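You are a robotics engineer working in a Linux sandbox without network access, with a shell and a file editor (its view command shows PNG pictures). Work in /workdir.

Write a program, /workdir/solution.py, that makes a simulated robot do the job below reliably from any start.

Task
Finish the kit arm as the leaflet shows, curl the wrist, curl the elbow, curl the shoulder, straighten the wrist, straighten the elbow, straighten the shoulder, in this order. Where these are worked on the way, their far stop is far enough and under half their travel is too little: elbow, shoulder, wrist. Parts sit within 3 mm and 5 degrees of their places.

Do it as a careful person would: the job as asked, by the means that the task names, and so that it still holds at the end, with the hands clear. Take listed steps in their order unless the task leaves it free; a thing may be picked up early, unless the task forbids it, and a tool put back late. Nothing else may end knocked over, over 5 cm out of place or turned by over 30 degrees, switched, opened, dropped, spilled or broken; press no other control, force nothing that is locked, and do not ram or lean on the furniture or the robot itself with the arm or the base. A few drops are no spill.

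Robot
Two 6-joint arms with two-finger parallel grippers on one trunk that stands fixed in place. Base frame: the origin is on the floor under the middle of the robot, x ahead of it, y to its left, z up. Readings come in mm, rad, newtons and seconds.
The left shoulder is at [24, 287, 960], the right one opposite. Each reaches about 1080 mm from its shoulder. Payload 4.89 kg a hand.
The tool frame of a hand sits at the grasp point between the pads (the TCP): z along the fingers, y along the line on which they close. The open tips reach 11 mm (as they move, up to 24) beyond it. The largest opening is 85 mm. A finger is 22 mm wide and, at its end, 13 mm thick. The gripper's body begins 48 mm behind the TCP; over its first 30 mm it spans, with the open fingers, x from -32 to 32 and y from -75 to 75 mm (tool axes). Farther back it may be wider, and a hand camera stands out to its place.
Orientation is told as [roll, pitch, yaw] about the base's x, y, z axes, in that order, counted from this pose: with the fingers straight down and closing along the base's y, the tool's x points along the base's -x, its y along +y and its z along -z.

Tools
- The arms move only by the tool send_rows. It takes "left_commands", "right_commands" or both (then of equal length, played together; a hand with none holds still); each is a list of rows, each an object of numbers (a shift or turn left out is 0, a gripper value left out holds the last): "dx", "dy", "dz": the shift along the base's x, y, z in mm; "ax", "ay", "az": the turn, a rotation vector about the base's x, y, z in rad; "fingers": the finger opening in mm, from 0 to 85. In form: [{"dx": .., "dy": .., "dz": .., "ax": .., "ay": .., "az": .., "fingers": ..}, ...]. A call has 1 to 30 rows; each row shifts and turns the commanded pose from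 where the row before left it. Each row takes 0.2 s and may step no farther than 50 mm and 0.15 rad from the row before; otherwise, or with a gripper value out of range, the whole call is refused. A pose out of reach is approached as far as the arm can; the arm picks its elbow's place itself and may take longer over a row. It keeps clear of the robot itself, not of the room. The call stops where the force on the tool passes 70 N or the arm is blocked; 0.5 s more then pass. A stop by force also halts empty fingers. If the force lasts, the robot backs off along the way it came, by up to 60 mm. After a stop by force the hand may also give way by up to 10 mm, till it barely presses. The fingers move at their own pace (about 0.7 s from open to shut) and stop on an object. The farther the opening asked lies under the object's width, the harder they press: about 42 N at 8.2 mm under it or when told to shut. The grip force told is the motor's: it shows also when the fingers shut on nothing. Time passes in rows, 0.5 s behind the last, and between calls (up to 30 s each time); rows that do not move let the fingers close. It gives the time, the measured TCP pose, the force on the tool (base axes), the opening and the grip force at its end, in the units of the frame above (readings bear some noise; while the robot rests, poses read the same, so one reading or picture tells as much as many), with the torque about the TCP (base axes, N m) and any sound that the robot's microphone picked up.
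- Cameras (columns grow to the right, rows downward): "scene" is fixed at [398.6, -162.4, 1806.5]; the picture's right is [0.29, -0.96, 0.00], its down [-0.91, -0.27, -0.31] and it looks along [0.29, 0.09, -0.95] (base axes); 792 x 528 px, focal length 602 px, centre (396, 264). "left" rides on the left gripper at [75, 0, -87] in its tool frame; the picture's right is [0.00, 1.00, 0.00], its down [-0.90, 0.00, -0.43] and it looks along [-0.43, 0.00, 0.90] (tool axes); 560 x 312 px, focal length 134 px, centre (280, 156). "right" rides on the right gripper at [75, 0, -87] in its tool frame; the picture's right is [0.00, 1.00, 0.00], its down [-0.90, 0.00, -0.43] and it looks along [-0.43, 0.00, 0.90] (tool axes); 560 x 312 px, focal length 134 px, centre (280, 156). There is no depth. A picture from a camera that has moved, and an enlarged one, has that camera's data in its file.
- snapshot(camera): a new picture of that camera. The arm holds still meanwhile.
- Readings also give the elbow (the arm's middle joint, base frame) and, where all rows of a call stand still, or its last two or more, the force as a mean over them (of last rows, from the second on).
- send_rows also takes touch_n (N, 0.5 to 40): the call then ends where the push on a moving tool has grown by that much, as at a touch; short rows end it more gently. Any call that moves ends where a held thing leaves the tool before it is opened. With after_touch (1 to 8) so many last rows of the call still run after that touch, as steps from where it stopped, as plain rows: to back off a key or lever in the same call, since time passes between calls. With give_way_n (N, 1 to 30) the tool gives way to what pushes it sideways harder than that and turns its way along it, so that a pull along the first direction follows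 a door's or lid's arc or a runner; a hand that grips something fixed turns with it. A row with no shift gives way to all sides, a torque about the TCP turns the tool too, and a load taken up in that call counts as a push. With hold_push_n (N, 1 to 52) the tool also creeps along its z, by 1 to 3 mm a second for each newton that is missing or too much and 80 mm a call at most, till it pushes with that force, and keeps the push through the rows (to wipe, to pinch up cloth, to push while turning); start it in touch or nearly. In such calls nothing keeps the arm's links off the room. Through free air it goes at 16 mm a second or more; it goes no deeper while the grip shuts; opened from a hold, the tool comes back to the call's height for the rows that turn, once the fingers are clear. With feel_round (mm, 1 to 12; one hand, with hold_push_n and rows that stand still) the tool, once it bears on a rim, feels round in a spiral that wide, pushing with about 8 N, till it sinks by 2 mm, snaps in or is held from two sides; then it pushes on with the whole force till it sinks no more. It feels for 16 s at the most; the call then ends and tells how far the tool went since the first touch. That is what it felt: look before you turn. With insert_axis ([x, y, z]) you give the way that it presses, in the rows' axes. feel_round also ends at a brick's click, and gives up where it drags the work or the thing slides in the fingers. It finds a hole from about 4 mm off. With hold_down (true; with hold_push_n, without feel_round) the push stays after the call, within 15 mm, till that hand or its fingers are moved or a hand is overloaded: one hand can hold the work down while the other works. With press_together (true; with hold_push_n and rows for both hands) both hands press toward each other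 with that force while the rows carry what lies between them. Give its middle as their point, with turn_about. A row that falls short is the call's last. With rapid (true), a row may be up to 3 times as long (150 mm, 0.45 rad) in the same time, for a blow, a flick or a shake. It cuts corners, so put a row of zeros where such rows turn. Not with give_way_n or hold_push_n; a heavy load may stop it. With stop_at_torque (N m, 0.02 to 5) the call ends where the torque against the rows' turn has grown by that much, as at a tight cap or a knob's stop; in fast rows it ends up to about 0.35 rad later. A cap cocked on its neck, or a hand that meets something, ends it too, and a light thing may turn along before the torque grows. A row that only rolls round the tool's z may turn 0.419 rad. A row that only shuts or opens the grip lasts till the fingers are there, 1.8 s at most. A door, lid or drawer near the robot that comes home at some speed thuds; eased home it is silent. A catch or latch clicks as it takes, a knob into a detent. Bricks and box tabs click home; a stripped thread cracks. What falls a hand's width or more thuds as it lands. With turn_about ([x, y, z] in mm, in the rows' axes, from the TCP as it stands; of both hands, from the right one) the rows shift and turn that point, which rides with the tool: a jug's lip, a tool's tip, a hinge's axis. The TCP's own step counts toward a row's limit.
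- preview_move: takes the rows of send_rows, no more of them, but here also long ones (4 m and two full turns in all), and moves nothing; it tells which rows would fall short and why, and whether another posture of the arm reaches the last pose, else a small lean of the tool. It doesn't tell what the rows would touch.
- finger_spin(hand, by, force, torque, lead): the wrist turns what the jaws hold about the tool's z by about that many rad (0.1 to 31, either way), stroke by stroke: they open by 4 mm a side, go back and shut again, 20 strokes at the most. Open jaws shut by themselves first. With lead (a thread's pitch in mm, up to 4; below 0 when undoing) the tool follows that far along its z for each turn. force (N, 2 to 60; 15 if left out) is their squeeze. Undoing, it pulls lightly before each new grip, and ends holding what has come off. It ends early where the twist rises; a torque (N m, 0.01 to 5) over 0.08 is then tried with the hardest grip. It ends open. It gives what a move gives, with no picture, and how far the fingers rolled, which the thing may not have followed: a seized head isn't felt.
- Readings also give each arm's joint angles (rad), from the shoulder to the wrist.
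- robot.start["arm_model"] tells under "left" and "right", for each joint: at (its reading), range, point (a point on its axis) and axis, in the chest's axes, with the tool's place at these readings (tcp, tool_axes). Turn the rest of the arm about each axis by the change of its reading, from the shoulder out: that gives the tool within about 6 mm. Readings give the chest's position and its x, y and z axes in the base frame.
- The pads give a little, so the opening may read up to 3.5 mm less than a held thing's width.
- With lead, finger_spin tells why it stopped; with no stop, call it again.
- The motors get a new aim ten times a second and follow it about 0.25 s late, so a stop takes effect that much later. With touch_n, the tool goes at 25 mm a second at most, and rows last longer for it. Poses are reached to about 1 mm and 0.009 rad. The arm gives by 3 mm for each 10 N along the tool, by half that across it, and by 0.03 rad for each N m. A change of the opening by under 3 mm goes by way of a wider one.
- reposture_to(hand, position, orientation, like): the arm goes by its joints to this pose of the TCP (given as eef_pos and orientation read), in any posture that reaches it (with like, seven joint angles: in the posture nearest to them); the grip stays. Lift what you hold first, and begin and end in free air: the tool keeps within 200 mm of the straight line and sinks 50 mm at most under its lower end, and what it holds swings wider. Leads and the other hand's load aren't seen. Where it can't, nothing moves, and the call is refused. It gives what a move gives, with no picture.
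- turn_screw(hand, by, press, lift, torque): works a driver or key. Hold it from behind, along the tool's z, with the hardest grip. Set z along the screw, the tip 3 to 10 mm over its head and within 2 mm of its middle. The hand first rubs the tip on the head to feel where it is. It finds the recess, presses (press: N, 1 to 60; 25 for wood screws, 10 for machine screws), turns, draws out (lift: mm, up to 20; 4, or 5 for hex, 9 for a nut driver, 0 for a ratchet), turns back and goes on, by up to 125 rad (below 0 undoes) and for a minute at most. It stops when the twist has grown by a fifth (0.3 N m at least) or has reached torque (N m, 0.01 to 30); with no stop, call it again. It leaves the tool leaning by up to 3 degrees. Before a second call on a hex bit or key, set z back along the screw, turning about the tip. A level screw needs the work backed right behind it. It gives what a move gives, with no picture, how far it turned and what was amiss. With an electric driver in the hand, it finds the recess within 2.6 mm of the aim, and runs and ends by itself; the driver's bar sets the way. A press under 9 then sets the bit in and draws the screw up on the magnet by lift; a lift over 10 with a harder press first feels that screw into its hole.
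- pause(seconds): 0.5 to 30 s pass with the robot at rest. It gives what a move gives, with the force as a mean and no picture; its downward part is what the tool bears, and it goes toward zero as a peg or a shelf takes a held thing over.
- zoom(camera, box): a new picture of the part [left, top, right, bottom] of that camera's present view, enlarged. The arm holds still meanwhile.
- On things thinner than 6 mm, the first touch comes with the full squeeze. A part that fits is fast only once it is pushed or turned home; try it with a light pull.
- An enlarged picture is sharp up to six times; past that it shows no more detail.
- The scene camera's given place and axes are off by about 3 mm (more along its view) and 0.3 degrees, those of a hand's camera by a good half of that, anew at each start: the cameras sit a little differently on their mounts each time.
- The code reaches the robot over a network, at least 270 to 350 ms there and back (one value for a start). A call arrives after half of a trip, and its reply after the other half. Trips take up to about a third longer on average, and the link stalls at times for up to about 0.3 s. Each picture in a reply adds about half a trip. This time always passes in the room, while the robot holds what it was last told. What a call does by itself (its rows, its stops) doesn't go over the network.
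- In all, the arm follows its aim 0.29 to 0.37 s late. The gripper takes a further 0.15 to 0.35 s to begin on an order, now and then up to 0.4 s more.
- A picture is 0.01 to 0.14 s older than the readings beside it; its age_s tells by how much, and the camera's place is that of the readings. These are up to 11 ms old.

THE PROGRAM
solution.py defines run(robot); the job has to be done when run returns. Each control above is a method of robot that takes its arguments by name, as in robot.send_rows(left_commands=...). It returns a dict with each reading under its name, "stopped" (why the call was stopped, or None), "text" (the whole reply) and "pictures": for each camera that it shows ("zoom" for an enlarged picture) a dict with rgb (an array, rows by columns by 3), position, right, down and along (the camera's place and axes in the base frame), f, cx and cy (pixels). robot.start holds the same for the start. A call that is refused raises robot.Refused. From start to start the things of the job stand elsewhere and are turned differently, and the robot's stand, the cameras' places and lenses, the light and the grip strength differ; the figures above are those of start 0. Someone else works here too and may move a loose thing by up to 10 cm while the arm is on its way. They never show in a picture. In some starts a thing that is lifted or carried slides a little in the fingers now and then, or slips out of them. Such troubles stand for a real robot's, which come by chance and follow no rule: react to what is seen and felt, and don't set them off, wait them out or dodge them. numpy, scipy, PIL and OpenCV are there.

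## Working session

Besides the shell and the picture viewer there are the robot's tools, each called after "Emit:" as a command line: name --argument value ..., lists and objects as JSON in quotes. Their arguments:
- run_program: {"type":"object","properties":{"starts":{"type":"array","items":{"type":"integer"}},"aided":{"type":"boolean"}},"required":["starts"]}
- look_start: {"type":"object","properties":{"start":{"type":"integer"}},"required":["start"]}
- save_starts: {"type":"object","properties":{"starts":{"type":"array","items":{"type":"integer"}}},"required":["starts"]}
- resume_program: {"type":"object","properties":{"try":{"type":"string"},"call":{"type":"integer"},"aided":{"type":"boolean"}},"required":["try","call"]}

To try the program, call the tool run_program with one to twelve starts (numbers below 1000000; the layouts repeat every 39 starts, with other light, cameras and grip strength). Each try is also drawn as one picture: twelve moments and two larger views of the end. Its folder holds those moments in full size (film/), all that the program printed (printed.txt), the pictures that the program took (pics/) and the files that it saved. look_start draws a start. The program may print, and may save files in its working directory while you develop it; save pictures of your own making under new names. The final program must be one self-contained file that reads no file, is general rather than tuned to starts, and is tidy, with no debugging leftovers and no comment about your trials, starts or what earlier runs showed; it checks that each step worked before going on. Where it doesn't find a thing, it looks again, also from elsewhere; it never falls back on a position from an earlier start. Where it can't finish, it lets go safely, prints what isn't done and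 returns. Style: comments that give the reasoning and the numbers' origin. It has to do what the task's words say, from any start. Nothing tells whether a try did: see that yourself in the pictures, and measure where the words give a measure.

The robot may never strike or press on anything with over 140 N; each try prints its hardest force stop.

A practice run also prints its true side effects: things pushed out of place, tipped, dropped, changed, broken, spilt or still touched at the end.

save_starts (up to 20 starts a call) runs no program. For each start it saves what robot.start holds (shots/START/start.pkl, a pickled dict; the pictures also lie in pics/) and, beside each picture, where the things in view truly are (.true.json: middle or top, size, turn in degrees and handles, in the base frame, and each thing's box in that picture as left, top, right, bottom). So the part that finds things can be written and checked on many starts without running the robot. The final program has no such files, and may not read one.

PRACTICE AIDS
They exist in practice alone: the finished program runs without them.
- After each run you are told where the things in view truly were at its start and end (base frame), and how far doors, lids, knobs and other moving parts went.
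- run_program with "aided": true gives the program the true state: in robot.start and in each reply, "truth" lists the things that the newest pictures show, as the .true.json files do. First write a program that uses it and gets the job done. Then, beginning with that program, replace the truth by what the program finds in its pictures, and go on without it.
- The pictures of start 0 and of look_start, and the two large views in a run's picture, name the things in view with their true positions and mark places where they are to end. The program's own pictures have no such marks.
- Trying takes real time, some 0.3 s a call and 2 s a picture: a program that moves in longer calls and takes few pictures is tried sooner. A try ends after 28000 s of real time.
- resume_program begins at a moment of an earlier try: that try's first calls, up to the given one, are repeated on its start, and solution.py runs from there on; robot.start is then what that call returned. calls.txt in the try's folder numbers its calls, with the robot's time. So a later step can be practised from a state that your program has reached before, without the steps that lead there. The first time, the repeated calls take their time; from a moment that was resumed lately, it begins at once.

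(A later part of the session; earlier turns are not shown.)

```bash
cd /workdir && cat src/c_vision.py src/c2_scan.py
```

```text
# ---------------------------------------------------------------- measuring in pictures

class Camera(Thing):
    """The fixed camera, or one that rides on a hand. Fitting corrects its pose."""

    def __init__(self, robot, name, hand=None):
        self.robot, self.name, self.lens = robot, name, robot.start["pictures"][name]
        place = shift(*self.lens["position"])
        axes = np.array([self.lens[axis] for axis in ("right", "down", "along")])
        place[:3, :3] = Rotation.from_matrix(axes.T).as_matrix()
        # The places told with later pictures are not used: they lie up to 2 mm beside the hand's readings.
        super().__init__(None, inv(hand.pose) @ place if hand else place, hand)

    def look(self, points, margin=0.):
        """An enlarged picture that holds the points, with margin mm around them."""
        local = carry(inv(self.world()), points)
        depth = local[:, 2:].clip(20)
        size, focal = np.array(self.lens["rgb"].shape[1::-1], float), self.lens["f"]
        low, high = ([self.lens["cx"], self.lens["cy"]] + pick(focal * (local[:, :2] + pad) / depth, 0)
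                     for pick, pad in ((np.min, -margin), (np.max, margin)))
        half = size / 2 * ((high - low) / size).max().clip(1 / 6, 1)     # sharp up to six times
        middle = ((low + high) / 2).clip(half, size - half)
        box = [*map(float, middle - half), *map(float, middle + half)]
        return View(self.robot.call("zoom", camera=self.name, box=box)["pictures"]["zoom"], self)


class View:
    """A picture, with its camera and with where that camera's hand was when it was taken."""

    def __init__(self, picture, camera):
        self.rgb, self.camera, hand = picture["rgb"], camera, camera.parent
        self.focal, self.centre = picture["f"], np.array([picture["cx"], picture["cy"]])
        self.tool = hand.pose if hand else None
        self.screens = [Thing(hand_screen(hand.gap), hand.pose)] if hand else []
        # The power lifts the edges of dark parts; the blur takes the grain off.
        self.smooth = cv2.GaussianBlur(255 * (self.rgb.astype(np.float32) / 255) ** .8, (0, 0), .7)

    def eye(self):
        return self.camera.world(self)

    def project(self, points):
        """Pixels and depths of points of the base frame."""
        local = carry(inv(self.eye()), points)
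        depth = np.maximum(local[..., 2], 1.)
        return self.centre + self.focal * local[..., :2] / depth[..., None], depth

    def holds(self, pixels, border=4):
        return ((pixels > border) & (pixels < np.array(self.rgb.shape[1::-1]) - border)).all(-1)

    def off_centre(self, point):
        return abs(self.project(point)[0] / self.rgb.shape[1::-1] - .5).max()

    def edge_near(self, pixels, normals, reach):
        """Offset along each normal to the best edge within reach (pixels), and that edge's contrast."""
        steps = np.arange(-math.ceil(reach) - 2, math.ceil(reach) + 2.1, .5)
        profile = 0
        for aside in (-1.5, 0, 1.5):
            at = pixels[:, None] + steps[:, None] * normals[:, None] + aside * normals[:, None, ::-1] * [-1, 1]
            profile = profile + cv2.remap(self.smooth, (at - .5).astype(np.float32), None, cv2.INTER_CUBIC,
                                          borderMode=cv2.BORDER_REPLICATE) / 3
        slope = norm(profile[:, 2:] - profile[:, :-2], axis=2)
        before, here, after, steps = slope[:, :-2], slope[:, 1:-1], slope[:, 2:], steps[2:-2]
        merit = here * ((here > before) & (here >= after)) * np.exp(-.85 * (steps / reach) ** 2)
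        best = np.arange(len(pixels)), merit.argmax(1)
        bulge = np.minimum(before[best] - 2 * here[best] + after[best], -1e-6)
        offset = steps[best[1]] + np.clip(.25 * (before[best] - after[best]) / bulge, -.25, .25)
        return offset, np.where(merit[best] > 0, here[best], 0)


class Edges:
    """The edges of one thing that a view should show, each paired with the nearest edge in the picture."""

    def __init__(self, thing, view, others, reach):
        self.thing, self.view = thing, view
        shape, pose, eye = thing.shape, thing.world(view), view.eye()
        points = carry(pose, shape.points)
        pixels, depth = view.project(points)
        seen = view.holds(pixels) & (depth > 20) & shape.edges_seen(carry(inv(pose), eye[:3, 3]))
        for other in others + (view.screens if thing.screened else []):
            if other is not thing and seen.any():
                back = inv(other.world(view))
                seen[seen] = ~other.shape.hides(carry(back, eye[:3, 3]), carry(back, points[seen]))
        self.count = int(seen.sum())
        if not self.count:
            return
        self.points, pixels, depth = points[seen], pixels[seen], depth[seen]
        along = view.project(self.points + .01 * shape.tangents[seen] @ pose[:3, :3].T)[0] - pixels
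        self.normals = along[:, ::-1] * [1, -1] / (norm(along, axis=1)[:, None] + 1e-12)
        self.scale = view.focal / np.median(depth)                    # pixels per mm
        self.reach = max(1.5, reach * self.scale)
        self.offsets, contrast = view.edge_near(pixels, self.normals, self.reach)
        self.lengths = shape.weights[seen]
        self.trust = contrast ** 2 / (contrast ** 2 + 12 ** 2)        # grain reaches about 5 grey levels
        slant = ((pixels - view.centre) * self.normals).sum(1, keepdims=True)
        self.slopes = np.hstack([self.normals * view.focal, -slant]) @ eye[:3, :3].T / depth[:, None]

    def rates(self, free):
        """Pixels that each edge moves along its normal, per shift and turn of a thing about its own axes."""
        sign = int(self.thing.rides_on(free)) - int(self.view.camera is free)
        pose = free.world(self.view)
        spin = np.cross(self.points - pose[:3, 3], self.slopes)
        return sign * np.hstack([self.slopes @ pose[:3, :3], spin @ pose[:3, :3]])


def find_edges(things, views, others, reach):
    found = [Edges(thing, view, [*things, *others], reach) for view in views for thing in things]
    return [edges for edges in found if edges.count]


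def borne(found, within):
    """The length of the edges that the pictures bear out within so many mm (or a pixel)."""
    return sum((e.lengths * e.trust * (abs(e.offsets) < max(1, within * e.scale))).sum() for e in found)


def support(found, within):
    return borne(found, within) / (sum(e.lengths.sum() for e in found) + 10)


def evidence(thing, views, others):
    """How many more edges are borne out with the thing than without it, as a share of its own.

    Its edges may well coincide with those of what it covers, so its own support alone can mislead.
    """
    both, without = (find_edges(things, views, [], .4) for things in ([thing, *others], others))
    return (borne(both, .3) - borne(without, .3)) / (sum(e.lengths.sum() for e in both if e.thing is thing) + 10)


def choose(thing, poses, views, things, others=(), costs=0.):
    """Puts the thing at that one of the poses where the edges of all things are best borne out."""
    def merit(pose):
        thing.pose = pose
        found = find_edges(things, views, others, 2.)
        return support(found, .7) + support(found, 1.5)

    thing.pose = poses[np.argmax(np.array([merit(pose) for pose in poses]) - costs)]


def fit(things, views, free, others=(), reach=2.):
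    """Moves the free things until the edges of all things lie on those in the pictures.

    free tells for a thing or camera how far it may be off, along (mm) and about (degrees) its own
    axes; 0 holds it. The others only hide edges. reach (mm) is how far edges are looked for at first.
    Returns the support of the first thing: 0.5 to 0.85 where it is there, under 0.4 where it is not.
    """
    stiffness = 1 / (np.concatenate([np.multiply(s, [1, 1, 1, DEG, DEG, DEG]) for s in free.values()]) + 1e-6) ** 2
    gone = np.zeros(len(stiffness))
    for reach in [reach * .7 ** k for k in range(12) if reach * .7 ** k > .4] + [.4, .4]:
        found = find_edges(things, views, others, reach)
        if not found:
            break
        rates = np.vstack([np.hstack([edges.rates(thing) for thing in free]) for edges in found])
        offsets = np.concatenate([edges.offsets for edges in found])
        weights = np.concatenate([edges.trust * edges.lengths for edges in found])
        slack = np.concatenate([np.full(edges.count, max(.5, edges.reach / 4)) for edges in found])
        step = np.zeros_like(gone)
        for _ in range(6):
            # Cauchy weights let edges that belong to something else fall out. Neighbouring
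            # samples err together, so ten of them count as one.
            weighted = rates.T * (weights / (slack ** 2 + (offsets - rates @ step) ** 2) / 10)
            step = np.linalg.solve(weighted @ rates + np.diag(stiffness), weighted @ offsets - stiffness * gone)
        gone += step
        for thing, (x, y, z, *spin) in zip(free, step.reshape(-1, 6)):
            thing.pose = thing.pose @ shift(x, y, z) @ turn(*spin)
    return support([edges for edges in found if edges.thing is things[0]], .3)


# ---------------------------------------------------------------- searching in pictures

def likeness(rgb, colour):
    """How much each pixel looks like the colour (0 to 1). Glare pales a colour but keeps its hue."""
    rgb, colour = np.asarray(rgb, np.float32), np.array(colour, np.float32)
    grey = rgb.mean(-1)
    tint, wanted = (rgb - grey[..., None]) / (grey[..., None] + 20), colour - colour.mean()
    strength = norm(tint, axis=-1)
    if norm(wanted) > 1:
        hue = tint @ wanted / norm(wanted) / (strength + 1e-6)
        return ((hue - .75) / .2).clip(0, 1) * (strength / .3).clip(0, 1)
    shade = (grey - 75) / 40 if colour[0] > 128 else (115 - grey) / 40
    return shade.clip(0, 1) * (2 - strength / .2).clip(0, 1)


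def coloured(part, view):
    """How much the picture shows the part's colour where the part is taken to be (0 to 1)."""
    pixels = view.project(carry(part.world(), (part.shape.box + part.shape.middle) / 2))[0]
    columns, rows = pixels[view.holds(pixels)].astype(int).T
    return likeness(view.rgb[rows, columns], part.colour).sum() / len(pixels)


def flat_map(views, frame, cells, cell, colour, known):
    """Lays views from one eye flat on the frame's x-y plane.

    Returns 9 layers: how clearly an edge runs in each of 8 directions (below 0: it runs across),
    and the likeness to the colour. Edges that the known things account for are left out.
    """
    grid = np.stack(np.meshgrid(np.arange(cells[0]), np.arange(cells[1]), [0], indexing="ij"), -1)[:, :, 0]
    points = carry(frame, grid * cell)
    layers = np.zeros((9, *cells), np.float32)
    for view in views:
        pixels, depth = view.project(points)
        inside = view.holds(pixels, 5)
        if not inside.any():
            continue
        blur = .35 * cell * view.focal / np.median(depth[inside])
        flat = cv2.remap(cv2.GaussianBlur(view.smooth, (0, 0), blur), (pixels - .5).astype(np.float32), None,
                         cv2.INTER_LINEAR, borderMode=cv2.BORDER_REPLICATE)
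        dx, dy = (cv2.Sobel(flat, -1, *order) / 8 for order in ((0, 1), (1, 0)))
        # Doubled angles make an edge count the same whichever side is the brighter one.
        run = -((dx + 1j * dy) ** 2).sum(2) / ((dx * dx + dy * dy).sum(2) + 2.5 ** 2)
        layers[:8, inside] = (run[inside] * np.exp(-1j * np.arange(8) * math.pi / 4)[:, None]).real
        layers[8, inside] = likeness(255 * (flat[inside] / 255) ** 1.25, colour)
    eye = carry(inv(frame), views[0].eye()[:3, 3])
    explained = np.zeros(cells, np.uint8)
    for thing in known:
        spots = np.rint(outline(thing.shape, inv(frame) @ thing.world(), eye)[0] / cell).astype(int)
        explained[tuple(spots[((spots >= 0) & (spots < cells)).all(1)].T)] = 1
    layers[:8] *= 1 - cv2.dilate(explained, np.ones((5, 5), np.uint8))
    return layers


def outline(shape, pose, eye):
    """Where the shape's edges fall on the plane z = 0, seen from the eye, and their layers in a flat map."""
    seen = shape.edges_seen(carry(inv(pose), eye))
    rays = carry(pose, [shape.points[seen], shape.points[seen] + .01 * shape.tangents[seen]]) - eye
    spots, beside = eye[:2] - eye[2] * rays[..., :2] / np.minimum(rays[..., 2:], -1)
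    return spots, np.rint(np.arctan2(*(beside - spots).T[::-1]) * 8 / math.pi).astype(int) % 8


def scan(views, frame, area, shape, rests, colour, known=(), cell=1.):
    """Slides the shape over the area ((x from, to), (y from, to)) of the frame's x-y plane.

    It is tried in each of the rests at every turn. Returns the 8 best matches as (score, pose).
    """
    radius = norm(shape.size) / 2
    level = min(shape.size[2] / 2, 26)
    rim = math.ceil(2 * radius / cell)
    low, span = np.array(area)[:, 0], np.diff(area)[:, 0]
    corner = frame @ shift(*(low - rim * cell), level)
    inner = np.ceil(span / cell).astype(int)
    layers = flat_map(views, corner, tuple(inner + 2 * rim), cell, colour, known)
    eye = carry(inv(corner), views[0].eye()[:3, 3])
    # One template serves as far as the changing line of sight shifts its top by 2 cells;
    # turns are so close that its far corner is off by as much.
    tiles = np.ceil(inner / (4 * eye[2] / level)).astype(int)
    tile = -(-inner // tiles)
    layers = np.pad(layers, ((0, 0), (0, tiles[0]), (0, tiles[1])))
    windows = np.lib.stride_tricks.sliding_window_view(layers, tile, (1, 2))
    turns = np.linspace(0, 2 * math.pi, max(24, round(math.pi * radius / 2 / cell / 2) * 2), endpoint=False)
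    matches = []
    for first in itertools.product(*(rim + np.arange(n) * size for n, size in zip(tiles, tile))):
        centre = np.array(first) + tile // 2
        for rest, angle in itertools.product(rests, turns):
            pose = shift(*centre * cell, -level) @ turn(z=angle) @ rest
            spots, runs = outline(shape, pose, eye)
            some = slice(None, None, len(spots) // 120 + 1)
            spots, runs = spots[some] / cell - centre, runs[some]
            middle, count = spots.mean(0), len(spots)
            rings = [middle + scale * (spots[::4] - middle) for scale in (.7, 1.6)]
            rows, columns = (np.rint(np.vstack([spots, *rings])).astype(int).clip(-rim, rim - 1) + first).T
            inside, outside = np.split(windows[8, rows[count:], columns[count:]], 2)
            edges = windows[runs, rows[:count], columns[:count]]
            # Print and borders offer many long lines that run one way, so the weaker of the
            # template's two directions counts most.
            lengthwise = (runs - np.bincount(runs).argmax() + 1) % 8 < 3
            weaker = np.min([edges[way].mean(0) for way in (lengthwise, ~lengthwise) if way.any()], 0)
            score = .7 * weaker + .3 * edges.mean(0) + .3 * (inside - .3 * outside).mean(0)
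            best = np.unravel_index(score.argmax(), score.shape)
            matches.append((score[best], corner @ moved(pose, [*(best - tile // 2) * cell, 0])))
    distinct = []
    for score, pose in sorted(matches, key=lambda match: -match[0]):
        if len(distinct) < 8 and not any(near(pose, other, 10 * cell, .5) for _, other in distinct):
            distinct.append((score, pose))
    return distinct


def changes(old, new, height):
    """The points at that height where two pictures of the fixed camera differ, the largest patch first."""
    gain = np.median((old.smooth + 1) / (new.smooth + 1), (0, 1))
    differs = abs(cv2.GaussianBlur(old.smooth - gain * new.smooth, (0, 0), 1.2)).max(2) > 10     # grain stays under 5
    patches = cv2.morphologyEx(differs.astype(np.uint8), cv2.MORPH_CLOSE, np.ones((5, 5), np.uint8))
    _, _, sizes, middles = cv2.connectedComponentsWithStats(patches)
    order = [k + 1 for k in np.argsort(-sizes[1:, cv2.CC_STAT_AREA]) if sizes[k + 1, cv2.CC_STAT_AREA] > 25]
    eye = new.eye()
    rays = np.c_[(middles[order] - new.centre) / new.focal, np.ones(len(order))] @ eye[:3, :3].T
    return eye[:3, 3] + rays * (height - eye[2, 3]) / rays[:, 2:]
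```

```bash
cd /workdir && cat src/d_arm.py src/e_hand.py src/f_plan.py
```

```text
# ---------------------------------------------------------------- the robot's body
# Link lengths and joint ranges are those of robot.start["arm_model"]; the ranges are cut by
# 0.1 rad or more, and joint 5 keeps off 0 and pi, where the wrist would have to flip.
JOINT_LOW = np.array([-2.8, -1.5, .25, -1., .25, -2.95])
JOINT_HIGH = np.array([2.8, 1.8, 2.7, 4.6, 2.8, 2.95])
# Balls that cover an arm: 4 on the upper arm, 8 on the forearm, 10 on the wrist.
ARM_RADII = np.array([65] * 5 + [55] + [50] * 4 + [62] * 4 + [54] * 4 + [50] * 2 + [44] * 2, float)
DESK_HEIGHT = 740.         # a usual desk; only where the search for the kit begins


def tip_reach(gap):
    """How far the finger tips stand beyond the TCP: they swing on 57.5 mm links, 11 mm when open."""
    return math.sqrt(57.5 ** 2 - (gap / 2 - 5.7) ** 2) - 33


def posture(side, poses):
    """Joint angles and the centres of the arm's balls at each tool pose (side: left 1, right -1).

    This is the posture that the robot starts in and keeps: elbow up, wrist ahead of the forearm.
    """
    def dot(a, b):
        return (a * b).sum(-1)

    poses = np.reshape(poses, (-1, 4, 4))
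    base, up = np.array([60., 420 * side, 960]), np.array([0., 0, 1])
    tool_x, tool_z = poses[:, :3, 0], poses[:, :3, 2]
    wrist = poses[:, :3, 3] - 242 * tool_z - base
    heading = np.arctan2(wrist[:, 1], wrist[:, 0]) + side * np.arcsin((134 / norm(wrist[:, :2], axis=1)).clip(0, 1))
    ahead = np.stack([np.cos(heading), np.sin(heading), 0 * heading], 1)
    inward = side * np.cross(ahead, up)
    link = side * np.cross(inward, tool_z)
    link /= norm(link, axis=1)[:, None] + 1e-9
    knee = wrist - 100 * link
    end = knee - 134 * inward
    bend = np.arccos(((dot(end, end) - 425 ** 2 - 392 ** 2) / (2 * 425 * 392)).clip(-1, 1))
    lean = np.arctan2(dot(end, ahead), end[:, 2]) - np.arctan2(392 * np.sin(bend), 425 + 392 * np.cos(bend))
    elbow = 425 * (np.sin(lean)[:, None] * ahead + np.cos(lean)[:, None] * up)
    joints = np.stack([-side * heading, lean, bend, lean + bend - np.arctan2(-link[:, 2], dot(link, ahead)),
                       np.arccos(dot(tool_z, inward).clip(-1, 1)),
                       side * np.arctan2(dot(np.cross(link, tool_x), tool_z), -dot(link, tool_x))], 1)
    balls = ([138 * inward + k / 3 * elbow for k in range(4)] + [elbow + k / 6 * (end - elbow) for k in range(7)]
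             + [end - 30 * inward, end + 67 * inward, knee, knee - 25 * link, knee + 50 * link]
             + [wrist + k * tool_z for k in (0, -25, 40, 70, 100, 120)])
    return joints, base + np.stack(balls, 1)


def joint_room(joints):
    """How far (rad) the joint nearest to its limit is from it; below 0 the pose is out of reach."""
    return np.minimum(joints - JOINT_LOW, JOINT_HIGH - joints).min(-1)


def hand_balls(gap):
    """Balls (x, y, z, radius in the tool frame) that cover a hand; on the fingers they are points."""
    tip, inner = tip_reach(gap), gap / 2
    half = [(x, inner + y, tip - z, 0) for x in (-11, 11) for y in (0, 13) for z in (0, 5, 11, 18, 26, 35)]
    half += [(x, inner + y, tip, 0) for x in (-5.5, 0, 5.5) for y in (0, 6.5, 13)]
    half += [(x, inner + 6.5, tip, 0) for x in (-11, 11)]
    # The inner link swings with the finger; the outer one stays spread even when the hand is shut.
    inner_link = np.linspace((7, inner + 7.5, tip - 44.3, 8), (12, 13.2, -77.5, 10), 6)
    outer_link = np.linspace((6, 68.5, -41, 9), (6, 62.5, -88, 9), 5)
    half += [(s * x, y, z, r) for x, y, z, r in (*inner_link, *outer_link) for s in (-1, 1)]
    half += [(0, inner + 16, tip - 47, 10), (0, inner + 25.5, tip - 51, 10)]                 # the finger's heel
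    half += [(0, 10, -68, 23), (0, 22, -87, 25), (0, 48, -83, 13)]                          # palm
    rest = [(82, 0, -100, 26), (55, 0, -115, 18), (-41, 0, -95, 23), (-41, 0, -112, 23)]    # camera, mount, plug
    return np.array(half + [(x, -y, z, r) for x, y, z, r in half] + rest, float)


def parking_place(side, lens):
    """A pose where the arm is out of the other one's way and out of the scene camera's sight of the table."""
    eye, along = np.array(lens["position"]), np.array(lens["along"])
    middle = eye + along * (DESK_HEIGHT - eye[2]) / along[2]
    rays = np.array([middle + (x, y, 0) for x, y in itertools.product(range(-250, 251, 50), repeat=2)]) - eye
    rays /= norm(rays, axis=1)[:, None]

    def hidden(pose):
        balls = hand_balls(85)
        centres = np.vstack([posture(side, pose)[1][0], carry(pose, balls[:, :3])]) - eye
        return (norm(np.cross(rays[:, None], centres), axis=2) < np.r_[ARM_RADII, balls[:, 3]]).any(1).sum() // 4

    places = (300, 410, 1200), (220, 270, 1200), (300, 300, 1300), (220, 600, 1200)
    return min((moved(FINGERS_DOWN, [x, y * side, z]) for x, y, z in places), key=hidden)


def hand_screen(gap):
    """What the fingers and their links hide from the hand's own camera."""
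    tip = tip_reach(gap)
    return Shape([solid for s in (-1, 1) for solid in (
        block(0, s * (gap / 2 + 6.7), 23.5, 15, tip - 45, tip + .7),
        block(0, s * (gap / 2 + 16), 40, 36, tip - 52, tip - 36) + block(0, s * 35, 42, 70, -90, -89),
        block(0, s * 66, 28, 22, -97, -34))], spacing=50)


def finger_ends(gap):
    """The fingers as the hand's camera sees them: 22 mm wide with 5 mm corners, 1.6 mm of rubber on 5.1 of metal."""
    tip = tip_reach(gap) - .33
    rim = [(s * (6 + 5 * math.cos(a)), tip - 5 + 5 * math.sin(a))
           for s in (-1, 1) for a in np.linspace(0, math.pi / 2, 5)] + [(-11, tip - 37.4), (11, tip - 37.4)]
    return Shape([[(x, s * (gap / 2 + y), z) for x, z in rim for y in layer]
                  for s in (-1, 1) for layer in ((.07, 1.6), (1.6, 6.7))], spacing=1.4)


class Robot:
    """The robot's controls, and a count of the catches that hold: one more for a snap, one less for a pop."""

    def __init__(self, controls):
        self.controls, self.start, self.catches = controls, controls.start, 0

    def call(self, control, **arguments):
        try:
            reply = getattr(self.controls, control)(**arguments)
        except self.controls.Refused as refusal:
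            raise Trouble(f"{control} was refused: {refusal}") from refusal
        heard = " ".join(re.findall("heard:.*", reply["text"]))
        self.catches += heard.count("snap") - heard.count("pop")
        return reply


class Hand:
    """One arm: what it last read, what it was last told, and what it holds."""

    def __init__(self, robot, name):
        self.robot, self.name, self.side = robot, name, 1 if name == "left" else -1
        self.read(robot.start)
        self.aim = self.pose            # rows add up on the commanded pose, not on the measured one
        self.camera = Camera(robot, name, self)
        self.kit_pose = None            # as this hand measures it; the two hands differ by up to 3 mm
        self.load, self.opening = None, 85.          # the part it holds, and the gap that lets it go
        self.park = parking_place(self.side, robot.start["pictures"]["scene"])
        self.other_park = parking_place(-self.side, robot.start["pictures"]["scene"])

    def world(self, view=None):
        return view.tool if view else self.pose

    def read(self, reply):
        self.pose = np.eye(4)
        self.pose[:3, :3] = Rotation.from_euler("xyz", reply[self.name + "_orientation"]).as_matrix()
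        self.pose = moved(self.pose @ FINGERS_DOWN, reply[self.name + "_eef_pos"])
        self.gap = min(max(reply[self.name + "_finger_gap"], 0.), 85.)
        self.force = np.array(reply[self.name + "_wrist_force"])

    def send(self, poses, fingers=None, **options):
        """One row to each of the poses. Returns why the robot stopped early, or None."""
        for first in range(0, len(poses), 30):
            stretch = [self.aim, *poses[first:first + 30]]
            rows = [dict(zip(("dx", "dy", "dz", "ax", "ay", "az"), map(float, np.concatenate(step_between(a, b)))))
                    for a, b in zip(stretch, stretch[1:])]
            if fingers is not None:
                rows[0]["fingers"] = float(fingers)
            reply = self.robot.call("send_rows", **{self.name + "_commands": rows}, **options)
            self.read(reply)
            self.aim = stretch[-1]
            if reply["stopped"]:
                self.aim = self.pose
                return reply["stopped"]
        return None

    def follow(self, poses, **options):
        """Like send, for a move that should meet nothing."""
        stopped = self.send(poses, **options)
        if stopped:
            raise Trouble(f"the {self.name} hand was stopped: {stopped}")
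        if not near(self.pose, self.aim, 12, .08):
            raise Trouble(f"the {self.name} hand fell short of its aim")

    def go(self, goal, stride=20., **options):
        self.follow(line(self.aim, goal, stride), **options)

    def set_fingers(self, gap):
        self.send([self.aim] * 3, fingers=min(gap, 85))

    def holds(self):
        """Whether anything is left between the fingers once they have had time to shut."""
        self.set_fingers(0)
        return self.gap > 4

    def settle(self, goal):
        """The arm comes to rest up to 3 mm and 0.01 rad from its aim; this aims off by as much.

        Each move brings a new error of some 0.5 mm, so it is no use to ask for less.
        """
        for _ in range(5):
            way, spin = step_between(self.pose, goal)
            if abs(way).max() < .6 and norm(spin) < .008:
                break
            aim = turn(*spin * (norm(spin) > .004)) @ self.aim
            aim[:3, 3] = self.aim[:3, 3] + .7 * way
            self.go(aim)


# ---------------------------------------------------------------- planning

Grip = namedtuple("Grip", "hand pose width opening")     # pose: of the tool, in the gripped thing's frame
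TRAVEL_ROOM = 12.      # mm kept on the way; the arm strays by up to 5 and cuts corners
FINGER_ROOM = .6       # mm kept by the fingers at a grip, where the hand is placed to 0.4
CRUISE = 62.           # mm over the table: above the tallest loose part, wherever it may have been pushed
OVERSHOOT = 4 * DEG    # pads and arm give by some 3 degrees, so the hand aims this far past a joint's stop
STAND_OFF = 55.        # mm from which a grip is approached and to which the hand withdraws
BACK = shift(z=-STAND_OFF)


def clearance(hand, poses, gap, things, load=None):
    """The least distance (mm) of hand, load and arm from the things and from the robot, at each pose.

    The other arm is taken to be parked. A pose out of reach gives -99.
    """
    poses = np.reshape(poses, (-1, 4, 4))
    joints, arm = posture(hand.side, poses)
    least = np.full(len(poses), -99.)
    able = joint_room(joints) > 0
    if not able.any():
        return least
    poses, arm = poses[able], arm[able]
    balls = hand_balls(gap)
    if load is not None:
        balls = np.vstack([balls, np.c_[load, np.zeros(len(load))]])
    body = balls[:, 3] > 0
    tool = balls[:, :3] @ poses[:, :3, :3].transpose(0, 2, 1) + poses[:, None, :3, 3]
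    # Beyond the fingers' ends the model is rougher and errors are larger: 3 mm more, 8 for the arm.
    centres = np.concatenate([tool, arm[:, 4:]], 1)
    radii = np.broadcast_to(np.r_[balls[:, 3] + 3 * body, ARM_RADII[4:] + 8], centres.shape[:2])
    gaps = [thing.shape.distance(carry(inv(thing.world()), centres), radii).min(1) - thing.doubt for thing in things]
    gaps.append(TRUNK.distance(centres, radii).min(1))

    def apart(a, a_radii, b, b_radii):
        return (norm(a[:, :, None] - b[:, None], axis=3) - a_radii[:, None] - b_radii).min((1, 2))

    other = np.concatenate([posture(-hand.side, hand.other_park)[1], [carry(hand.other_park, [[0, 0, -60]])]], 1)
    outer = np.r_[body, np.ones(len(ARM_RADII) - 4, bool)]
    gaps.append(apart(centres[:, outer], radii[0, outer], other, np.r_[ARM_RADII, 110]))
    gaps.append(apart(tool[:, body], balls[body, 3], arm[:, :13], ARM_RADII[:13] - 15))
    least[able] = np.min(gaps, 0)
    return least


def sweep(hand, a, b, stride):
    """A straight way from a to b. The tool rolls the long way round if joint 6 would pass its end."""
    poses = line(a, b, stride)
    end = np.unwrap(posture(hand.side, [a, *poses])[0][:, 5])[-1]
    if abs(end) < math.pi:
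        return poses
    roll = step_between(a, b)[1] @ b[:3, 2] - hand.side * math.copysign(2 * math.pi, end)
    unrolled = b @ turn(z=-roll)
    poses = line(a, unrolled, stride, fewest=math.ceil((norm(step_between(a, unrolled)[1]) + abs(roll)) / .13))
    return [pose @ turn(z=roll * (k + 1) / len(poses)) for k, pose in enumerate(poses)]


def route(hand, start, goal, gaps, things, load=None):
    """The corners of a short clear way, or None.

    Ways grow from both ends through poses strewn over the straight line, the least detour first.
    A short way is also a low one, so what slips out of the fingers does not fall far.
    """
    def room(poses):
        return np.min([clearance(hand, poses, gap, things, load) for gap in gaps], 0)

    def apart(poses, other):
        return norm(np.array(poses)[..., :3, 3] - other[:3, 3], axis=-1)

    def fits(poses):
        # An end may be closer to something than a way should be; the way then draws off from it.
        need = np.minimum(*(least + apart(poses, end) / 10 for end, least in zip((start, goal), tightest)))
        return room(poses) > need.clip(None, TRAVEL_ROOM)

    def clear(a, b):
        poses = sweep(hand, a, b, 12)
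        return fits(poses[len(poses) // 2 % 5::5]).all() and fits(poses).all()

    tightest = room([start, goal]).clip(-8) - 1
    if clear(start, goal):
        return [start, goal]
    dice, straight = np.random.default_rng(0), [start, *sweep(hand, start, goal, 12)]
    spots = []
    for size in np.geomspace(20, 260, 250):
        pose = straight[round((len(straight) - 1) * min(max(dice.uniform(-.4, 1.4), 0), 1))]
        x, y, z = dice.normal(0, .8 * size, 3)
        spots.append(moved(pose @ turn(*dice.normal(0, size / 1500, 3)), [x, y, abs(z)]))
    trees = [[start]], [[goal]]
    for spot in sorted(itertools.compress(spots, fits(spots)), key=lambda spot: apart([start, goal], spot).sum()):
        halves = []
        for tree in trees:
            closest = np.argsort(apart([way[-1] for way in tree], spot))[:2]
            halves.append(next((tree[k] + [spot] for k in sorted({0, *closest}) if clear(tree[k][-1], spot)), None))
            if halves[-1]:
                tree.append(halves[-1])
        if all(halves):
            way = halves[0] + halves[1][-2::-1]
            for k in range(len(way) - 2, 0, -1):     # corners that are not needed go
                if clear(way[k - 1], way[k + 1]):
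                    del way[k]
            return way
    return None


def part_grips(part):
    """All grips on a part as (cost, width, pose): across it or lengthwise, at any tilt about that line.

    hold is how far the part's grip point lies inside the rim of the pads. A tilted pad gets a
    better hold on a flat part with its corner, so it may also be set aside.
    """
    grips = []
    for axis, tilt, flip in itertools.product((0, 1), range(-180, 180, 10), (0, 1)):
        width = part.shape.size[1 - axis]
        way = shift(z=part.grip_height) @ turn(z=axis * math.pi / 2) @ turn(y=tilt * DEG) @ FINGERS_DOWN
        for hold in (12, 9, 7, 5, 4):
            for aside in {0, max(11 - hold, 0), -max(11 - hold, 0)} if tilt else {0}:
                pose = way @ shift(aside, 0, hold - tip_reach(width)) @ turn(z=flip * math.pi)
                grips.append((5 / hold + .6 * axis + .4 * (aside != 0), width, pose))
    return grips


def plan_transfer(hands, part, goals, things, slack):
    """The best grip that takes the part to one of the goals (cost, pose), with that goal; or None.

    hands holds (cost, hand). The fingers open by slack mm more than the part's width.
    """
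    here, options = part.world(), []
    grip_costs, widths, poses = map(np.array, zip(*part.grips))
    for (hand_cost, hand), (goal_cost, goal) in itertools.product(hands, goals):
        ends = np.array([here @ poses, goal @ poses])
        tilts = np.arccos(-ends[..., 2, 2].clip(-1, 1))
        # The pads have to close about level, or one of them would meet the table first.
        usable = np.flatnonzero((tilts.max(0) < 62 * DEG) & (abs(ends[..., 2, 1]).max(0) < .45))
        if len(usable):
            ends = [moved(end[usable], [0, 0, up]) for end in ends for up in (0, 30)]
            room = np.min([joint_room(posture(hand.side, end)[0]) for end in ends], 0)
            costs = (grip_costs + tilts.sum(0))[usable] + hand_cost + goal_cost + 5 * (.3 - room).clip(0)
            options += [(cost, Grip(hand, poses[k], widths[k], min(widths[k] + slack, 85)), goal)
                        for cost, k in zip(costs[room > 0], usable[room > 0])]
    close_by = [thing for thing in things if thing.shape is not NEIGHBOURS]
    verdicts = {}

    def clear(grip, place):
        key = grip.hand, grip.pose.tobytes(), place.tobytes()
        if key not in verdicts:
            pose = place @ grip.pose
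            verdicts[key] = all(clearance(grip.hand, poses, gap, close_by).min() > FINGER_ROOM for gap, poses in (
                (grip.width, pose), (grip.opening, [pose, *line(pose, pose @ BACK, 8)]),
                (grip.width, line(pose, part.over(place) @ grip.pose, 8))))
        return verdicts[key]

    options = (option[1:] for option in sorted(options, key=lambda option: option[0]))
    options = ((grip, goal) for grip, goal in options if clear(grip, here) and clear(grip, goal))
    for grip, goal in itertools.islice(options, 12):
        ends = part.over(here) @ grip.pose, part.over(goal) @ grip.pose
        if route(grip.hand, *ends, [grip.width], things, carry(inv(grip.pose), part.shape.box)):
            return grip, goal
    return None


def plan_push(hands, part, things):
    """The best way to set the finger tips on top of a part, one toward each of its ends; or None."""
    (height, gap), options = part.top, []
    for (cost, hand), side, tilt in itertools.product(hands, (-1, 1), range(-40, 41, 10)):
        # Tilted tips bear with their round corners: 5 mm in radius, and 6 mm off the tool's axis.
        pose = (shift(z=height + 5) @ turn(z=side * math.pi / 2) @ turn(y=tilt * DEG) @ FINGERS_DOWN
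                @ shift(6 * np.sign(tilt), 0, 5 - tip_reach(gap)))
        tool = part.world() @ pose
        if clearance(hand, [tool, *line(tool, tool @ BACK, 8)], 30, things).min() > 2:
            room = joint_room(posture(hand.side, tool)[0])[0]
            options.append((cost + abs(tilt) / 25 + 5 * max(.3 - room, 0), Grip(hand, pose, gap, 30)))
    return min(options, key=lambda option: option[0])[1] if options else None


def plan_bend(hands, link, goal, things):
    """The best grip for turning a link toward the goal angle, with the angle that it gets to; or None.

    Pads on the link's front and back steer its angle best. Pads on its sides let it swivel by a few
    degrees, but that grip can come from above where the other would bring the wrist down to the table.
    """
    start = link.angle
    angles = np.linspace(start, goal, math.ceil(abs(goal - start) / (7 * DEG)) + 1)
    others = [thing for thing in things if thing is not link]
    options = []
    for (hand_cost, hand), axis, hold in itertools.product(hands, (0, 1), (10, 2)):
        width = link.widths[axis]
        poses = np.array([shift(z=link.grip_height) @ turn(z=axis * math.pi / 2) @ turn(y=tilt * DEG) @ FINGERS_DOWN
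                          @ shift(z=hold - tip_reach(width)) @ turn(z=flip)
                          for tilt in range(-170, 181, 10) for flip in (0, math.pi)])
        least, last = np.full(len(poses), .3), None
        for angle in angles:
            link.angle = angle
            tool = link.world() @ poses
            joints, gaps = posture(hand.side, tool)[0], clearance(hand, tool, width, others)
            going = gaps > 1.5
            if last is not None:
                going &= abs(joints - last).max(1) < .6      # no joint has to jump or swing wide
            poses, tool, last = poses[going], tool[going], joints[going]
            least = np.min([least[going], joint_room(last), gaps[going] / 12], 0)    # 0.3 rad are worth 3.6 mm
            free = np.ones(len(poses), bool)                 # whether the open hand can come and go here
            for back, room in (0, 2), (STAND_OFF, 8), (15, 2), (35, 2):
                free[free] = clearance(hand, tool[free] @ shift(z=-back), width + 16, things) > room
            if angle == goal:
                link.angle = goal + math.copysign(OVERSHOOT, goal - start)
                free[free] = clearance(hand, link.world() @ poses[free], width, others) > -2
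            if angle == start:
                poses, last, least = poses[free], last[free], least[free]
            else:
                left = abs(goal - angle) / abs(goal - start)
                options += [(hand_cost + axis + 1 / hold + 2 * (left > 0) + 4 * left - 4 * least[n],
                             Grip(hand, poses[n], width, width + 16), angle) for n in np.flatnonzero(free)]
    link.angle = start
    return min(options, key=lambda option: option[0])[1:] if options else None


def vantage(hand, point, distance, heading, lean, things):
    """A clear pose from which the hand's camera sees the point about so; or None.

    heading is the way the camera faces; with no lean the fingers point straight down. The point
    lies 17 degrees off the tool's axis, where the open fingers hide nothing of what is around it.
    """
    sight = hand.camera.pose[:3, 3] + distance * np.array([-math.sin(17 * DEG), 0, math.cos(17 * DEG)])
    changes = sorted(itertools.product(np.arange(-9, 9) * 20 * DEG, np.arange(-2, 4) * 12 * DEG, (0, 70, 140)),
                     key=lambda change: abs(change[0]) + 2 * abs(change[1]) + change[2] / 90)
    poses = [shift(*point) @ turn(z=heading + more) @ turn(y=-lean - tilt) @ FINGERS_DOWN @ shift(*-sight)
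             @ shift(z=-back) for more, tilt, back in changes]
    usable = clearance(hand, poses, 85, things) > TRAVEL_ROOM + 3
    usable &= joint_room(posture(hand.side, poses)[0]) > .05
    return next(itertools.compress(poses, usable), None)
```

```bash
cd /workdir && cat src/t_dev.py dev/snap.py dev/z3.py dev/lg.sh dev/edit.py; ls runs | tail -30; tail -5 /tmp/mc1.txt
```

```text
# ======== development wrapper (not part of the final program)
import pickle, time, sys, traceback, io
LOG=[None]; TRUTH={}; CLOCK=[0,0]; NOV=[0]; JOB=[None]; LAST={}
NAMES={'battery':'green battery pack','servo board':'black servo board','receiver':'red receiver stick','claw servo':'purple claw servo','claw':'white claw'}
def log(*a):
    if LOG[0] is None: LOG[0]=open('log.txt','w')
    print(f'[{CLOCK[1]} {CLOCK[0]:.0f}s]',*a,file=LOG[0],flush=True)
def fmt(T): return ' '.join(f'{v:.1f}' for v in T[:3,3])+' | '+' '.join(f'{v:.1f}' for v in Rotation.from_matrix(T[:3,:3]).as_rotvec(degrees=True))
def versus(p):
    t=TRUTH.get(NAMES.get(getattr(p,'name','')))
    if not t: return ''
    W=p.world(); m=carry(W,p.shape.middle); y=math.degrees(math.atan2(W[1,0],W[0,0]))
    return f"err {np.round(m-t['centre'],1)} yaw {((y-t['yaw']+90)%180-90):.1f} tilt {math.degrees(math.acos(np.clip(W[2,2],-1,1))):.0f}/{t.get('tilt')}"
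def overlay(view,things,tag):
    im=(255*(view.rgb/255.)**.7).astype(np.uint8); k=840/im.shape[1]; im=cv2.resize(im,None,fx=k,fy=k,interpolation=cv2.INTER_CUBIC)
    for t in things:
        e=Edges(t,view,list(things),.4)
        if not e.count: continue
        for q,o,w in zip(view.project(e.points)[0],e.offsets,e.trust):
            x,y=(q*k).astype(int); im[y:y+2,x:x+2]=(0,255,0) if abs(o)<max(1,.3*e.scale) and w>.2 else (255,0,0) if w>.2 else (0,0,255)
    cv2.putText(im,f'{NOV[0]} {tag}',(5,20),0,.6,(255,255,0),2)
    cv2.imwrite(f'ov_{NOV[0]:03d}.jpg',im[...,::-1]); NOV[0]+=1
class Spy:
    def __init__(s,r): s.r=r; s.start=r.start; s.Refused=r.Refused
    def __getattr__(s,n):
        def call(**k):
            r=getattr(s.r,n)(**k); CLOCK[1]+=1; CLOCK[0]=r.get('t',CLOCK[0])
            for t in r.get('truth',[]): TRUTH[t['name']]=t
            if n=='send_rows':
                h='left' if 'left_commands' in k else 'right'; rows=k[h+'_commands']
                extra=[l for l in r['text'].split('\n') if not l.startswith(('t:','left_','right_','chest','left joints','right joints','truth'))]
                log('    .',h[0],len(rows),{a:b for a,b in k.items() if 'commands' not in a} or '',rows[0].get('fingers',''),r[h+'_eef_pos'],'F',r[h+'_wrist_force'],'T',r[h+'_ft_torque'],'gap',r[h+'_finger_gap'],r[h+'_grip_force'],r['stopped'] or '',' '.join(extra)[:200])
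            return r
        return call
SHAPES={k:v for k,v in list(globals().items()) if isinstance(v,Shape)}
class Pk(pickle.Pickler):
    def persistent_id(s,o):
        if isinstance(o,Shape):
            for k,v in SHAPES.items():
                if v is o: return k
        if isinstance(o,type) and globals().get(o.__name__) is o and o.__module__==Thing.__module__: return o.__name__
        if isinstance(o,(Spy,Robot)): return 'robot'
        if isinstance(o,list) and len(o)>500: return 'list'
        if isinstance(o,dict) and 'cx' in o: return 'lens'
        if isinstance(o,np.ndarray) and o.dtype==np.float32 and o.ndim==3: return 'smooth'
def snap(tag,*objs):
    try:
        with open(f'snap_{CLOCK[1]:03d}_{tag}.pkl','wb') as f: Pk(f).dump(objs)
    except Exception as e: log('snap failed',repr(e)[:100])
_look=Camera.look
def look(s,*a):
    v=_look(s,*a); LAST['views']=LAST.get('views',[])+[v]; return v
Camera.look=look
_fit=fit
def fit(things,views,free,others=(),reach=2.):
    r=_fit(things,views,free,others,reach); LAST['share']=r; LAST['things']=things; return r
_ev=evidence
def evidence(*a):
    LAST['ev']=_ev(*a); return LAST['ev']
_col=coloured
def coloured(*a):
    LAST['col']=_col(*a); return LAST['col']
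_search=Job.search
def search(s,part,views,area,rests,*a,**k):
    t=time.time(); r=_search(s,part,views,area,rests,*a,**k)
    if k.get('keep')!=2: log('  search',part.name,f'{time.time()-t:.1f}s',[(round(float(m),2),*carry(s.kit.pose@p,part.shape.middle).round().astype(int).tolist(),round(float(p[2,2]),1)) for m,p in r[:4]],'true',TRUTH.get(NAMES[part.name],{}).get('centre'))
    return r
Job.search=search
def wrap(name,after,draw=False):
    f=getattr(Job,name)
    def g(s,*a,**k):
        LAST['views']=[]; t=time.process_time(); mine=LAST['views']; r=err=None; n0=NOV[0]; before=[(x,x.pose,x.parent) for x in [s.kit,s.hand.camera,*s.links,*s.parts]]
        try:
            r=f(s,*a,**k); return r
        except Exception as e:
            err=e; raise
        finally:
            try:
                if draw and LAST['views']:
                    things=s.seen()+[p for p in [s.hand.load,*a] if isinstance(p,Part) and p not in s.seen()]
                    things=list(dict.fromkeys(things+[t for t in LAST.get('things',[]) if not t.screened]))
                    for v in LAST['views'][-6:]: overlay(v,things,name+' '+' '.join(getattr(x,'name','') for x in a if hasattr(x,'name')))
                    snap(name,LAST['views'],things,s.kit,s.hand,before,s.parts,s.links,a,dict(TRUTH),getattr(s,'backdrop',None) if name in('locate','changed_areas') else None)
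                    LAST['views']=[]
                log(name,*[x.name for x in a if hasattr(x,'name')],'->',f'FAIL {err!r}' if err else '',after(s,r,*a) if not(err and not draw) else '',f'share {LAST.get("share",0):.2f} ov{n0}-{NOV[0]-1}' if draw else '',f'cpu {time.process_time()-t:.0f}')
            except Exception: log(traceback.format_exc())
    setattr(Job,name,g)
def kit_text(s,*a):
    t=TRUTH.get('shoulder'); return f"kit {fmt(s.kit.pose)} true {t and t['pivot']} cam {np.round(s.hand.camera.pose[:3,3],1)}"
def plan_text(s,r,part):
    g=r[0]; tl=[round(math.degrees(math.acos(np.clip(-(T@g.pose)[2,2],-1,1)))) for T in (part.world(),r[1])]
    hold=(inv(g.pose)@shift(z=part.grip_height))[:3,3]
    return f"{g.hand.name} w{g.width:.0f}/{g.opening:.0f} t{tl} h{tip_reach(g.width)-hold[2]:.1f}/{hold[0]:.0f}{' REGRIP' if r[2] is None else ''}"
def angles(s,*a): return 'angles '+' '.join(f"{l.angle/DEG:.1f}/{TRUTH.get(l.name,{}).get('now')}" for l in s.links)
wrap('find_kit',kit_text,True); wrap('survey',kit_text,True)
wrap('take_stock',lambda s,r:'; '.join(f'{p.name} {p.known} {versus(p)}' for p in s.parts),True)
wrap('changed_areas',lambda s,r:str([carry(s.kit.pose,[*np.mean(a,1),0])[:2].round().tolist() for _,a in r]),True)
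wrap('inspect',lambda s,r,p,*a:f'{r} {versus(p)} col {LAST.pop("col",0):.2f}',True); wrap('locate',lambda s,r,p:versus(p),True)
wrap('confirm',lambda s,r,p:f'{r} {versus(p)}',True); wrap('plan',plan_text)
wrap('push_home',lambda s,r,p:f'catches {s.robot.catches}'); wrap('check_parts',lambda s,r:str(r))
wrap('pick_up',lambda s,r,p,g:LAST.update(held=p.pose) or f'gap {s.hand.gap}')
wrap('measure_load',lambda s,r,*a:f"moved {fmt(inv(LAST['held'])@s.hand.load.pose)} {versus(s.hand.load)} {angles(s)} kit {fmt(s.kit.pose)}",True)
wrap('lower_in',lambda s,r,p,seat:f'{r} at {fmt(inv(seat)@p.world())} catches {s.robot.catches}')
wrap('check_seat',lambda s,r,p,c:f'{r} at {fmt(inv(min(p.seats,key=lambda q:norm(q-p.pose)))@p.pose)} {versus(p)} ev {LAST.get("ev",0):.2f}',True)
wrap('measure_arm',angles,True); wrap('swing',angles); wrap('free_hand',lambda *a:''); wrap('set_down',lambda *a:'')
_pb=plan_bend
def plan_bend(hands,link,goal,things):
    r=_pb(hands,link,goal,things)
    if r: log(f"  bend plan {link.name} {r[0].hand.name} w{r[0].width:.0f} to {r[1]/DEG:.0f} z={np.round(r[0].pose[:3,2],2)}")
    return r
_print=print
def print(*a,**k):
    if 'file' not in k: log('PRINT',*a)
    _print(*a,**k)
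import random
DROPS=[0.]; RND=random.Random()
_send=Hand.send
def send(s,poses,fingers=None,**o):
    names=[f.name for f in traceback.extract_stack()]
    if s.load and fingers is None and 'travel' in names and 'free_hand' not in names and len(poses)>3 and getattr(s.load,'drops',0)<1 and RND.random()<DROPS[0]:
        s.load.drops=getattr(s.load,'drops',0)+1
        k=RND.randrange(1,min(len(poses),26)); log('TEST DROP',s.load.name,k,len(poses),poses[k][:3,3].round())
        st=[s.aim,*poses[:k+3]]
        rows=[dict(zip(("dx","dy","dz","ax","ay","az"),map(float,np.concatenate(step_between(a,b))))) for a,b in zip(st,st[1:])]
        rows[k]['fingers']=float(min(85,s.gap+8))
        s.read(s.robot.call('send_rows',**{s.name+'_commands':rows})); s.aim=st[-1]
        _send(s,[s.aim]*3,0); return 'test drop'
    return _send(s,poses,fingers,**o)
Hand.send=send
_run=run
def run(robot):
    for t in robot.start.get('truth',[]): TRUTH[t['name']]=t
    t=time.time(); RND.seed(repr(robot.start['left_wrist_force'])+repr(robot.start['left_eef_pos'])+str(globals().get('SEED')))
    try: _run(Spy(robot))
    except Exception: log(traceback.format_exc()); raise
    finally: log(f'real {time.time()-t:.0f} cpu {time.process_time():.0f}')
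import pickle,sys,glob,time,warnings
warnings.simplefilter('ignore')
sys.path.insert(0,'/workdir/dev')
from data import source
from view import mont
exec(source('a_frames','b_shapes','c_vision','c2_scan','d_arm','e_hand','f_plan','g_job'))
class Un(pickle.Unpickler):
    def persistent_load(s,k):
        return None if k in('robot','list','lens','smooth') else globals()[k]
def load(f):
    o=Un(open(f,'rb')).load()
    for v in o[0]: v.smooth=cv2.GaussianBlur(255*(v.rgb.astype(np.float32)/255)**.8,(0,0),.7)
    return o
def fmt(T): return ' '.join(f'{v:.1f}' for v in T[:3,3])+' | '+' '.join(f'{v:.2f}' for v in Rotation.from_matrix(T[:3,:3]).as_rotvec(degrees=True))
def overlay(view,things,tag='',w=840):
    im=(255*(view.rgb/255.)**.7).astype(np.uint8); k=w/im.shape[1]; im=cv2.resize(im,None,fx=k,fy=k,interpolation=cv2.INTER_CUBIC)
    for t in things:
        e=Edges(t,view,list(things),.4)
        if not e.count: continue
        for q,o,wt in zip(view.project(e.points)[0],e.offsets,e.trust):
            x,y=(q*k).astype(int); im[y:y+2,x:x+2]=(0,255,0) if abs(o)<max(1,.3*e.scale) and wt>.2 else (255,0,0) if wt>.2 else (0,0,255)
    cv2.putText(im,tag,(5,20),0,.6,(255,255,0),2)
    return im
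import json,os
def old_load(f):
    """snapshots whose views were not stored"""
    d=os.path.dirname(f); n=int(os.path.basename(f).split('_')[1])
    views,things,kit,hand=Un(open(f,'rb')).load()
    zs=[int(l.split()[0]) for l in open(d+'/calls.txt') if 'zoom' in l]; fs=sorted(glob.glob(d+'/pics/*zoom.png'))
    sel=[p for z,p in zip(zs,fs) if z<=n][-len(views):]; out=[]; p0=hand.pose
    for p in sel:
        j=json.load(open(p[:-3]+'json')); j['rgb']=cv2.imread(p)[...,::-1].copy()
        hand.pose=Camera.told_place(j)@inv(hand.camera.told); out.append(View(j,hand.camera))
    hand.pose=p0
    return out,things,kit,hand
exec(open('/workdir/dev/snap.py').read())
class J(Job):
    def __init__(s): pass
for f in sorted(glob.glob('/workdir/runs/01[78]_*/snap_*_take_stock.pkl')):
    views,things,kit,hand,before,parts,links,args,truth,_=load(f)
    j=J(); j.kit,j.parts,j.links,j.hand=kit,parts,links,hand
    p=parts[3]; old=p.pose; parts[4].known=False; p.known=False
    views=[v for v in views if v.camera.name=='scene'][-6:]
    r=j.search(p,views,MAT,[np.eye(4)])
    print(f[14:26],[(round(m,2),round(norm((q-old)[:3,3]),1)) for m,q in r[:5]])
#!/bin/bash
# lg.sh RUNGLOB [all]
for d in /workdir/runs/$1*; do echo "== $d"; if [ -n "$2" ]; then cut -c1-260 $d/log.txt; else grep -v '^\[[0-9 s]*\]     \.' $d/log.txt | cut -c1-300; fi; done
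def sub(f,a,b,n=1):
    s=open(f).read(); assert s.count(a)>=1,(f,a); assert n!=1 or s.count(a)==1,(f,a,s.count(a)); open(f,'w').write(s.replace(a,b))
def block(f,start,end,new):
    s=open(f).read(); a=s.index(start); b=s.index(end,a+1) if end else len(s); open(f,'w').write(s[:a]+new+s[b:])
A='/workdir/src/a_frames.py'; B='/workdir/src/b_shapes.py'; C='/workdir/src/c_vision.py'; S='/workdir/src/c2_scan.py'; D='/workdir/src/d_arm.py'
H='/workdir/src/e_hand.py'; G='/workdir/src/g_job.py'; P='/workdir/src/f_plan.py'; T='/workdir/src/t_dev.py'
014_start7
015_start2
016_start10
016_start2
017_start0
017_start1
017_start10
017_start11
017_start12
017_start15
017_start4
017_start7
018_start0
018_start10
018_start12
018_start15
018_start18
018_start3
018_start4
018_start7
019_start40
019_start41
019_start44
019_start45
019_start47
019_start48
019_start50
019_start52
019_start53
019_start55
12 claw up [-133.  -59.] 0.0 -91 => claw:l w19 t[0, 0] h12/0 goalz 1.0 0s
18 claw servo side [ 73. -40.] 6.5 84 => NONE 2s
19 servo board down [-126.  232.] 0.0 29 => servo board:r w46 t[10, 10] h5/-0 REGRIP goalz -1.0 3s
11 receiver down [  -8. -212.] 0.0 173 => receiver:l w16 t[0, 0] h5/0 REGRIP goalz -1.0 4s
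15 claw servo side [ 61. -46.] 6.5 -168 => NONE 4s
```

```bash
cd /workdir && sed -n 255,288p src/g_job.py; cat dev/mc.py; wc -l /tmp/mc1.txt; ls /tmp/none_* | wc -l
```

```text
            merit, pose = self.search(part, views, MAT, [np.eye(4)])[0]
            if merit > 1.:
                part.pose, part.parent, part.known = pose, self.kit, True
        for part in self.parts:
            if not part.known:
                with contextlib.suppress(Trouble):   # it is looked for again when its turn comes
                    self.locate(part)

    def changed_areas(self):
        """The places on the table that the scene camera shows otherwise than at first, with pictures of them."""
        self.travel(self.hand.park, 85)
        spots = carry(inv(self.kit.pose), changes(self.backdrop, self.table_picture(), self.kit.pose[2, 3] + 10))
        areas = [around(spot, 25) for spot in spots if all(low < at < high for at, (low, high) in zip(spot, TABLE))]
        return [(self.cover(self.scene, area), area) for area in areas[:14]]

    def outlooks(self, part):
        """Lists of pictures and the areas that they show, from ever other sides."""
        yield self.changed_areas()
        if part.parent:
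            last = carry(inv(self.kit.pose), part.world()[:3, 3])
            area = np.clip(around(last, 130), np.array(TABLE)[:, :1], np.array(TABLE)[:, 1:])
            yield [(self.cover(self.stand_before([*area.mean(1), 0], 400), area), area)]
        for y, heading in (0, 0), (120, -50 * DEG), (-120, 50 * DEG):
            yield [(self.cover(self.stand_before([-50, y, 0], 480, heading), TABLE), TABLE)]

    def locate(self, part):
        """Finds a part that may lie anywhere and anyhow."""
        part.known, rejected = False, []
        seat = carry(inv(self.kit.pose) @ part.host.world() @ part.seats[0], part.shape.middle)
        if part.parent and norm(carry(inv(self.kit.pose) @ part.world(), part.shape.middle) - seat) < 40:
            if self.inspect(part, seat, seat[2] - part.shape.middle[2]):
                return
        for outlook in self.outlooks(part):
            matches = [match for views, area in outlook
import sys
ARGS=sys.argv[1:]; __name__='x'
exec(open('/workdir/dev/sim.py').read())
rng=np.random.default_rng(int(ARGS[0])); N=int(ARGS[1])
ATT={'up':np.eye(4),'down':turn(x=math.pi),'side':turn(x=math.pi/2),'end':turn(y=math.pi/2)}
CASES={0:['up','down'],1:['up','down'],2:['up','down','side'],3:['side','side','end','up'],4:['side','side','end','up']}
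for n in range(N):
    k=int(rng.integers(20)); i=int(rng.integers(5)); att=rng.choice(CASES[i])
    st,t=load(k); rb=Fake(st); JOB=j=SJob(rb); rb.job=j; j.truth=t; j.log=[]; j.width=0
    j.find_kit(); j.take_stock()
    for h in j.hands: h.kit_pose=j.kit.pose
    for p in j.parts[:i]: p.pose,p.parent=p.seats[0],p.host
    j.robot.catches=max(0,i-1); p=j.parts[i]; a=p.pose[:2,3]; b=(inv(j.kit.pose)@p.host.world()@p.seats[0])[:2,3]
    while True:
        xy=a+(b-a)*rng.uniform()+rng.normal(0,10 if i<3 else 70,2); z=6.5*(abs(xy[0])<75 and -65<xy[1]<155)
        p.pose=shift(*xy,z)@turn(z=rng.uniform(0,6.3))@lying(p.shape,ATT[att])
        c=p.corners()+[0,0,.3]
        if -205<xy[0]<130 and xy[1]<265 and all(o.shape.distance(carry(inv(o.world()),c),np.zeros(64)).min()>0 for o in j.seen(p)): break
    t0=time.time()
    try: g,goal,seat=j.plan(p); res=j.log[-1]+f' goalz {goal[2,2]:.1f}'
    except Trouble: res='NONE'
    print(k,p.name,att,xy.round(),z,round(math.degrees(math.atan2(p.pose[1,0],p.pose[0,0]))),'=>',res,f'{time.time()-t0:.0f}s',flush=True)
    if res=='NONE': pickle.dump((k,i,p.pose),open(f'/tmp/none_{ARGS[0]}_{n}.pkl','wb'))
402 /tmp/mc1.txt
74
```

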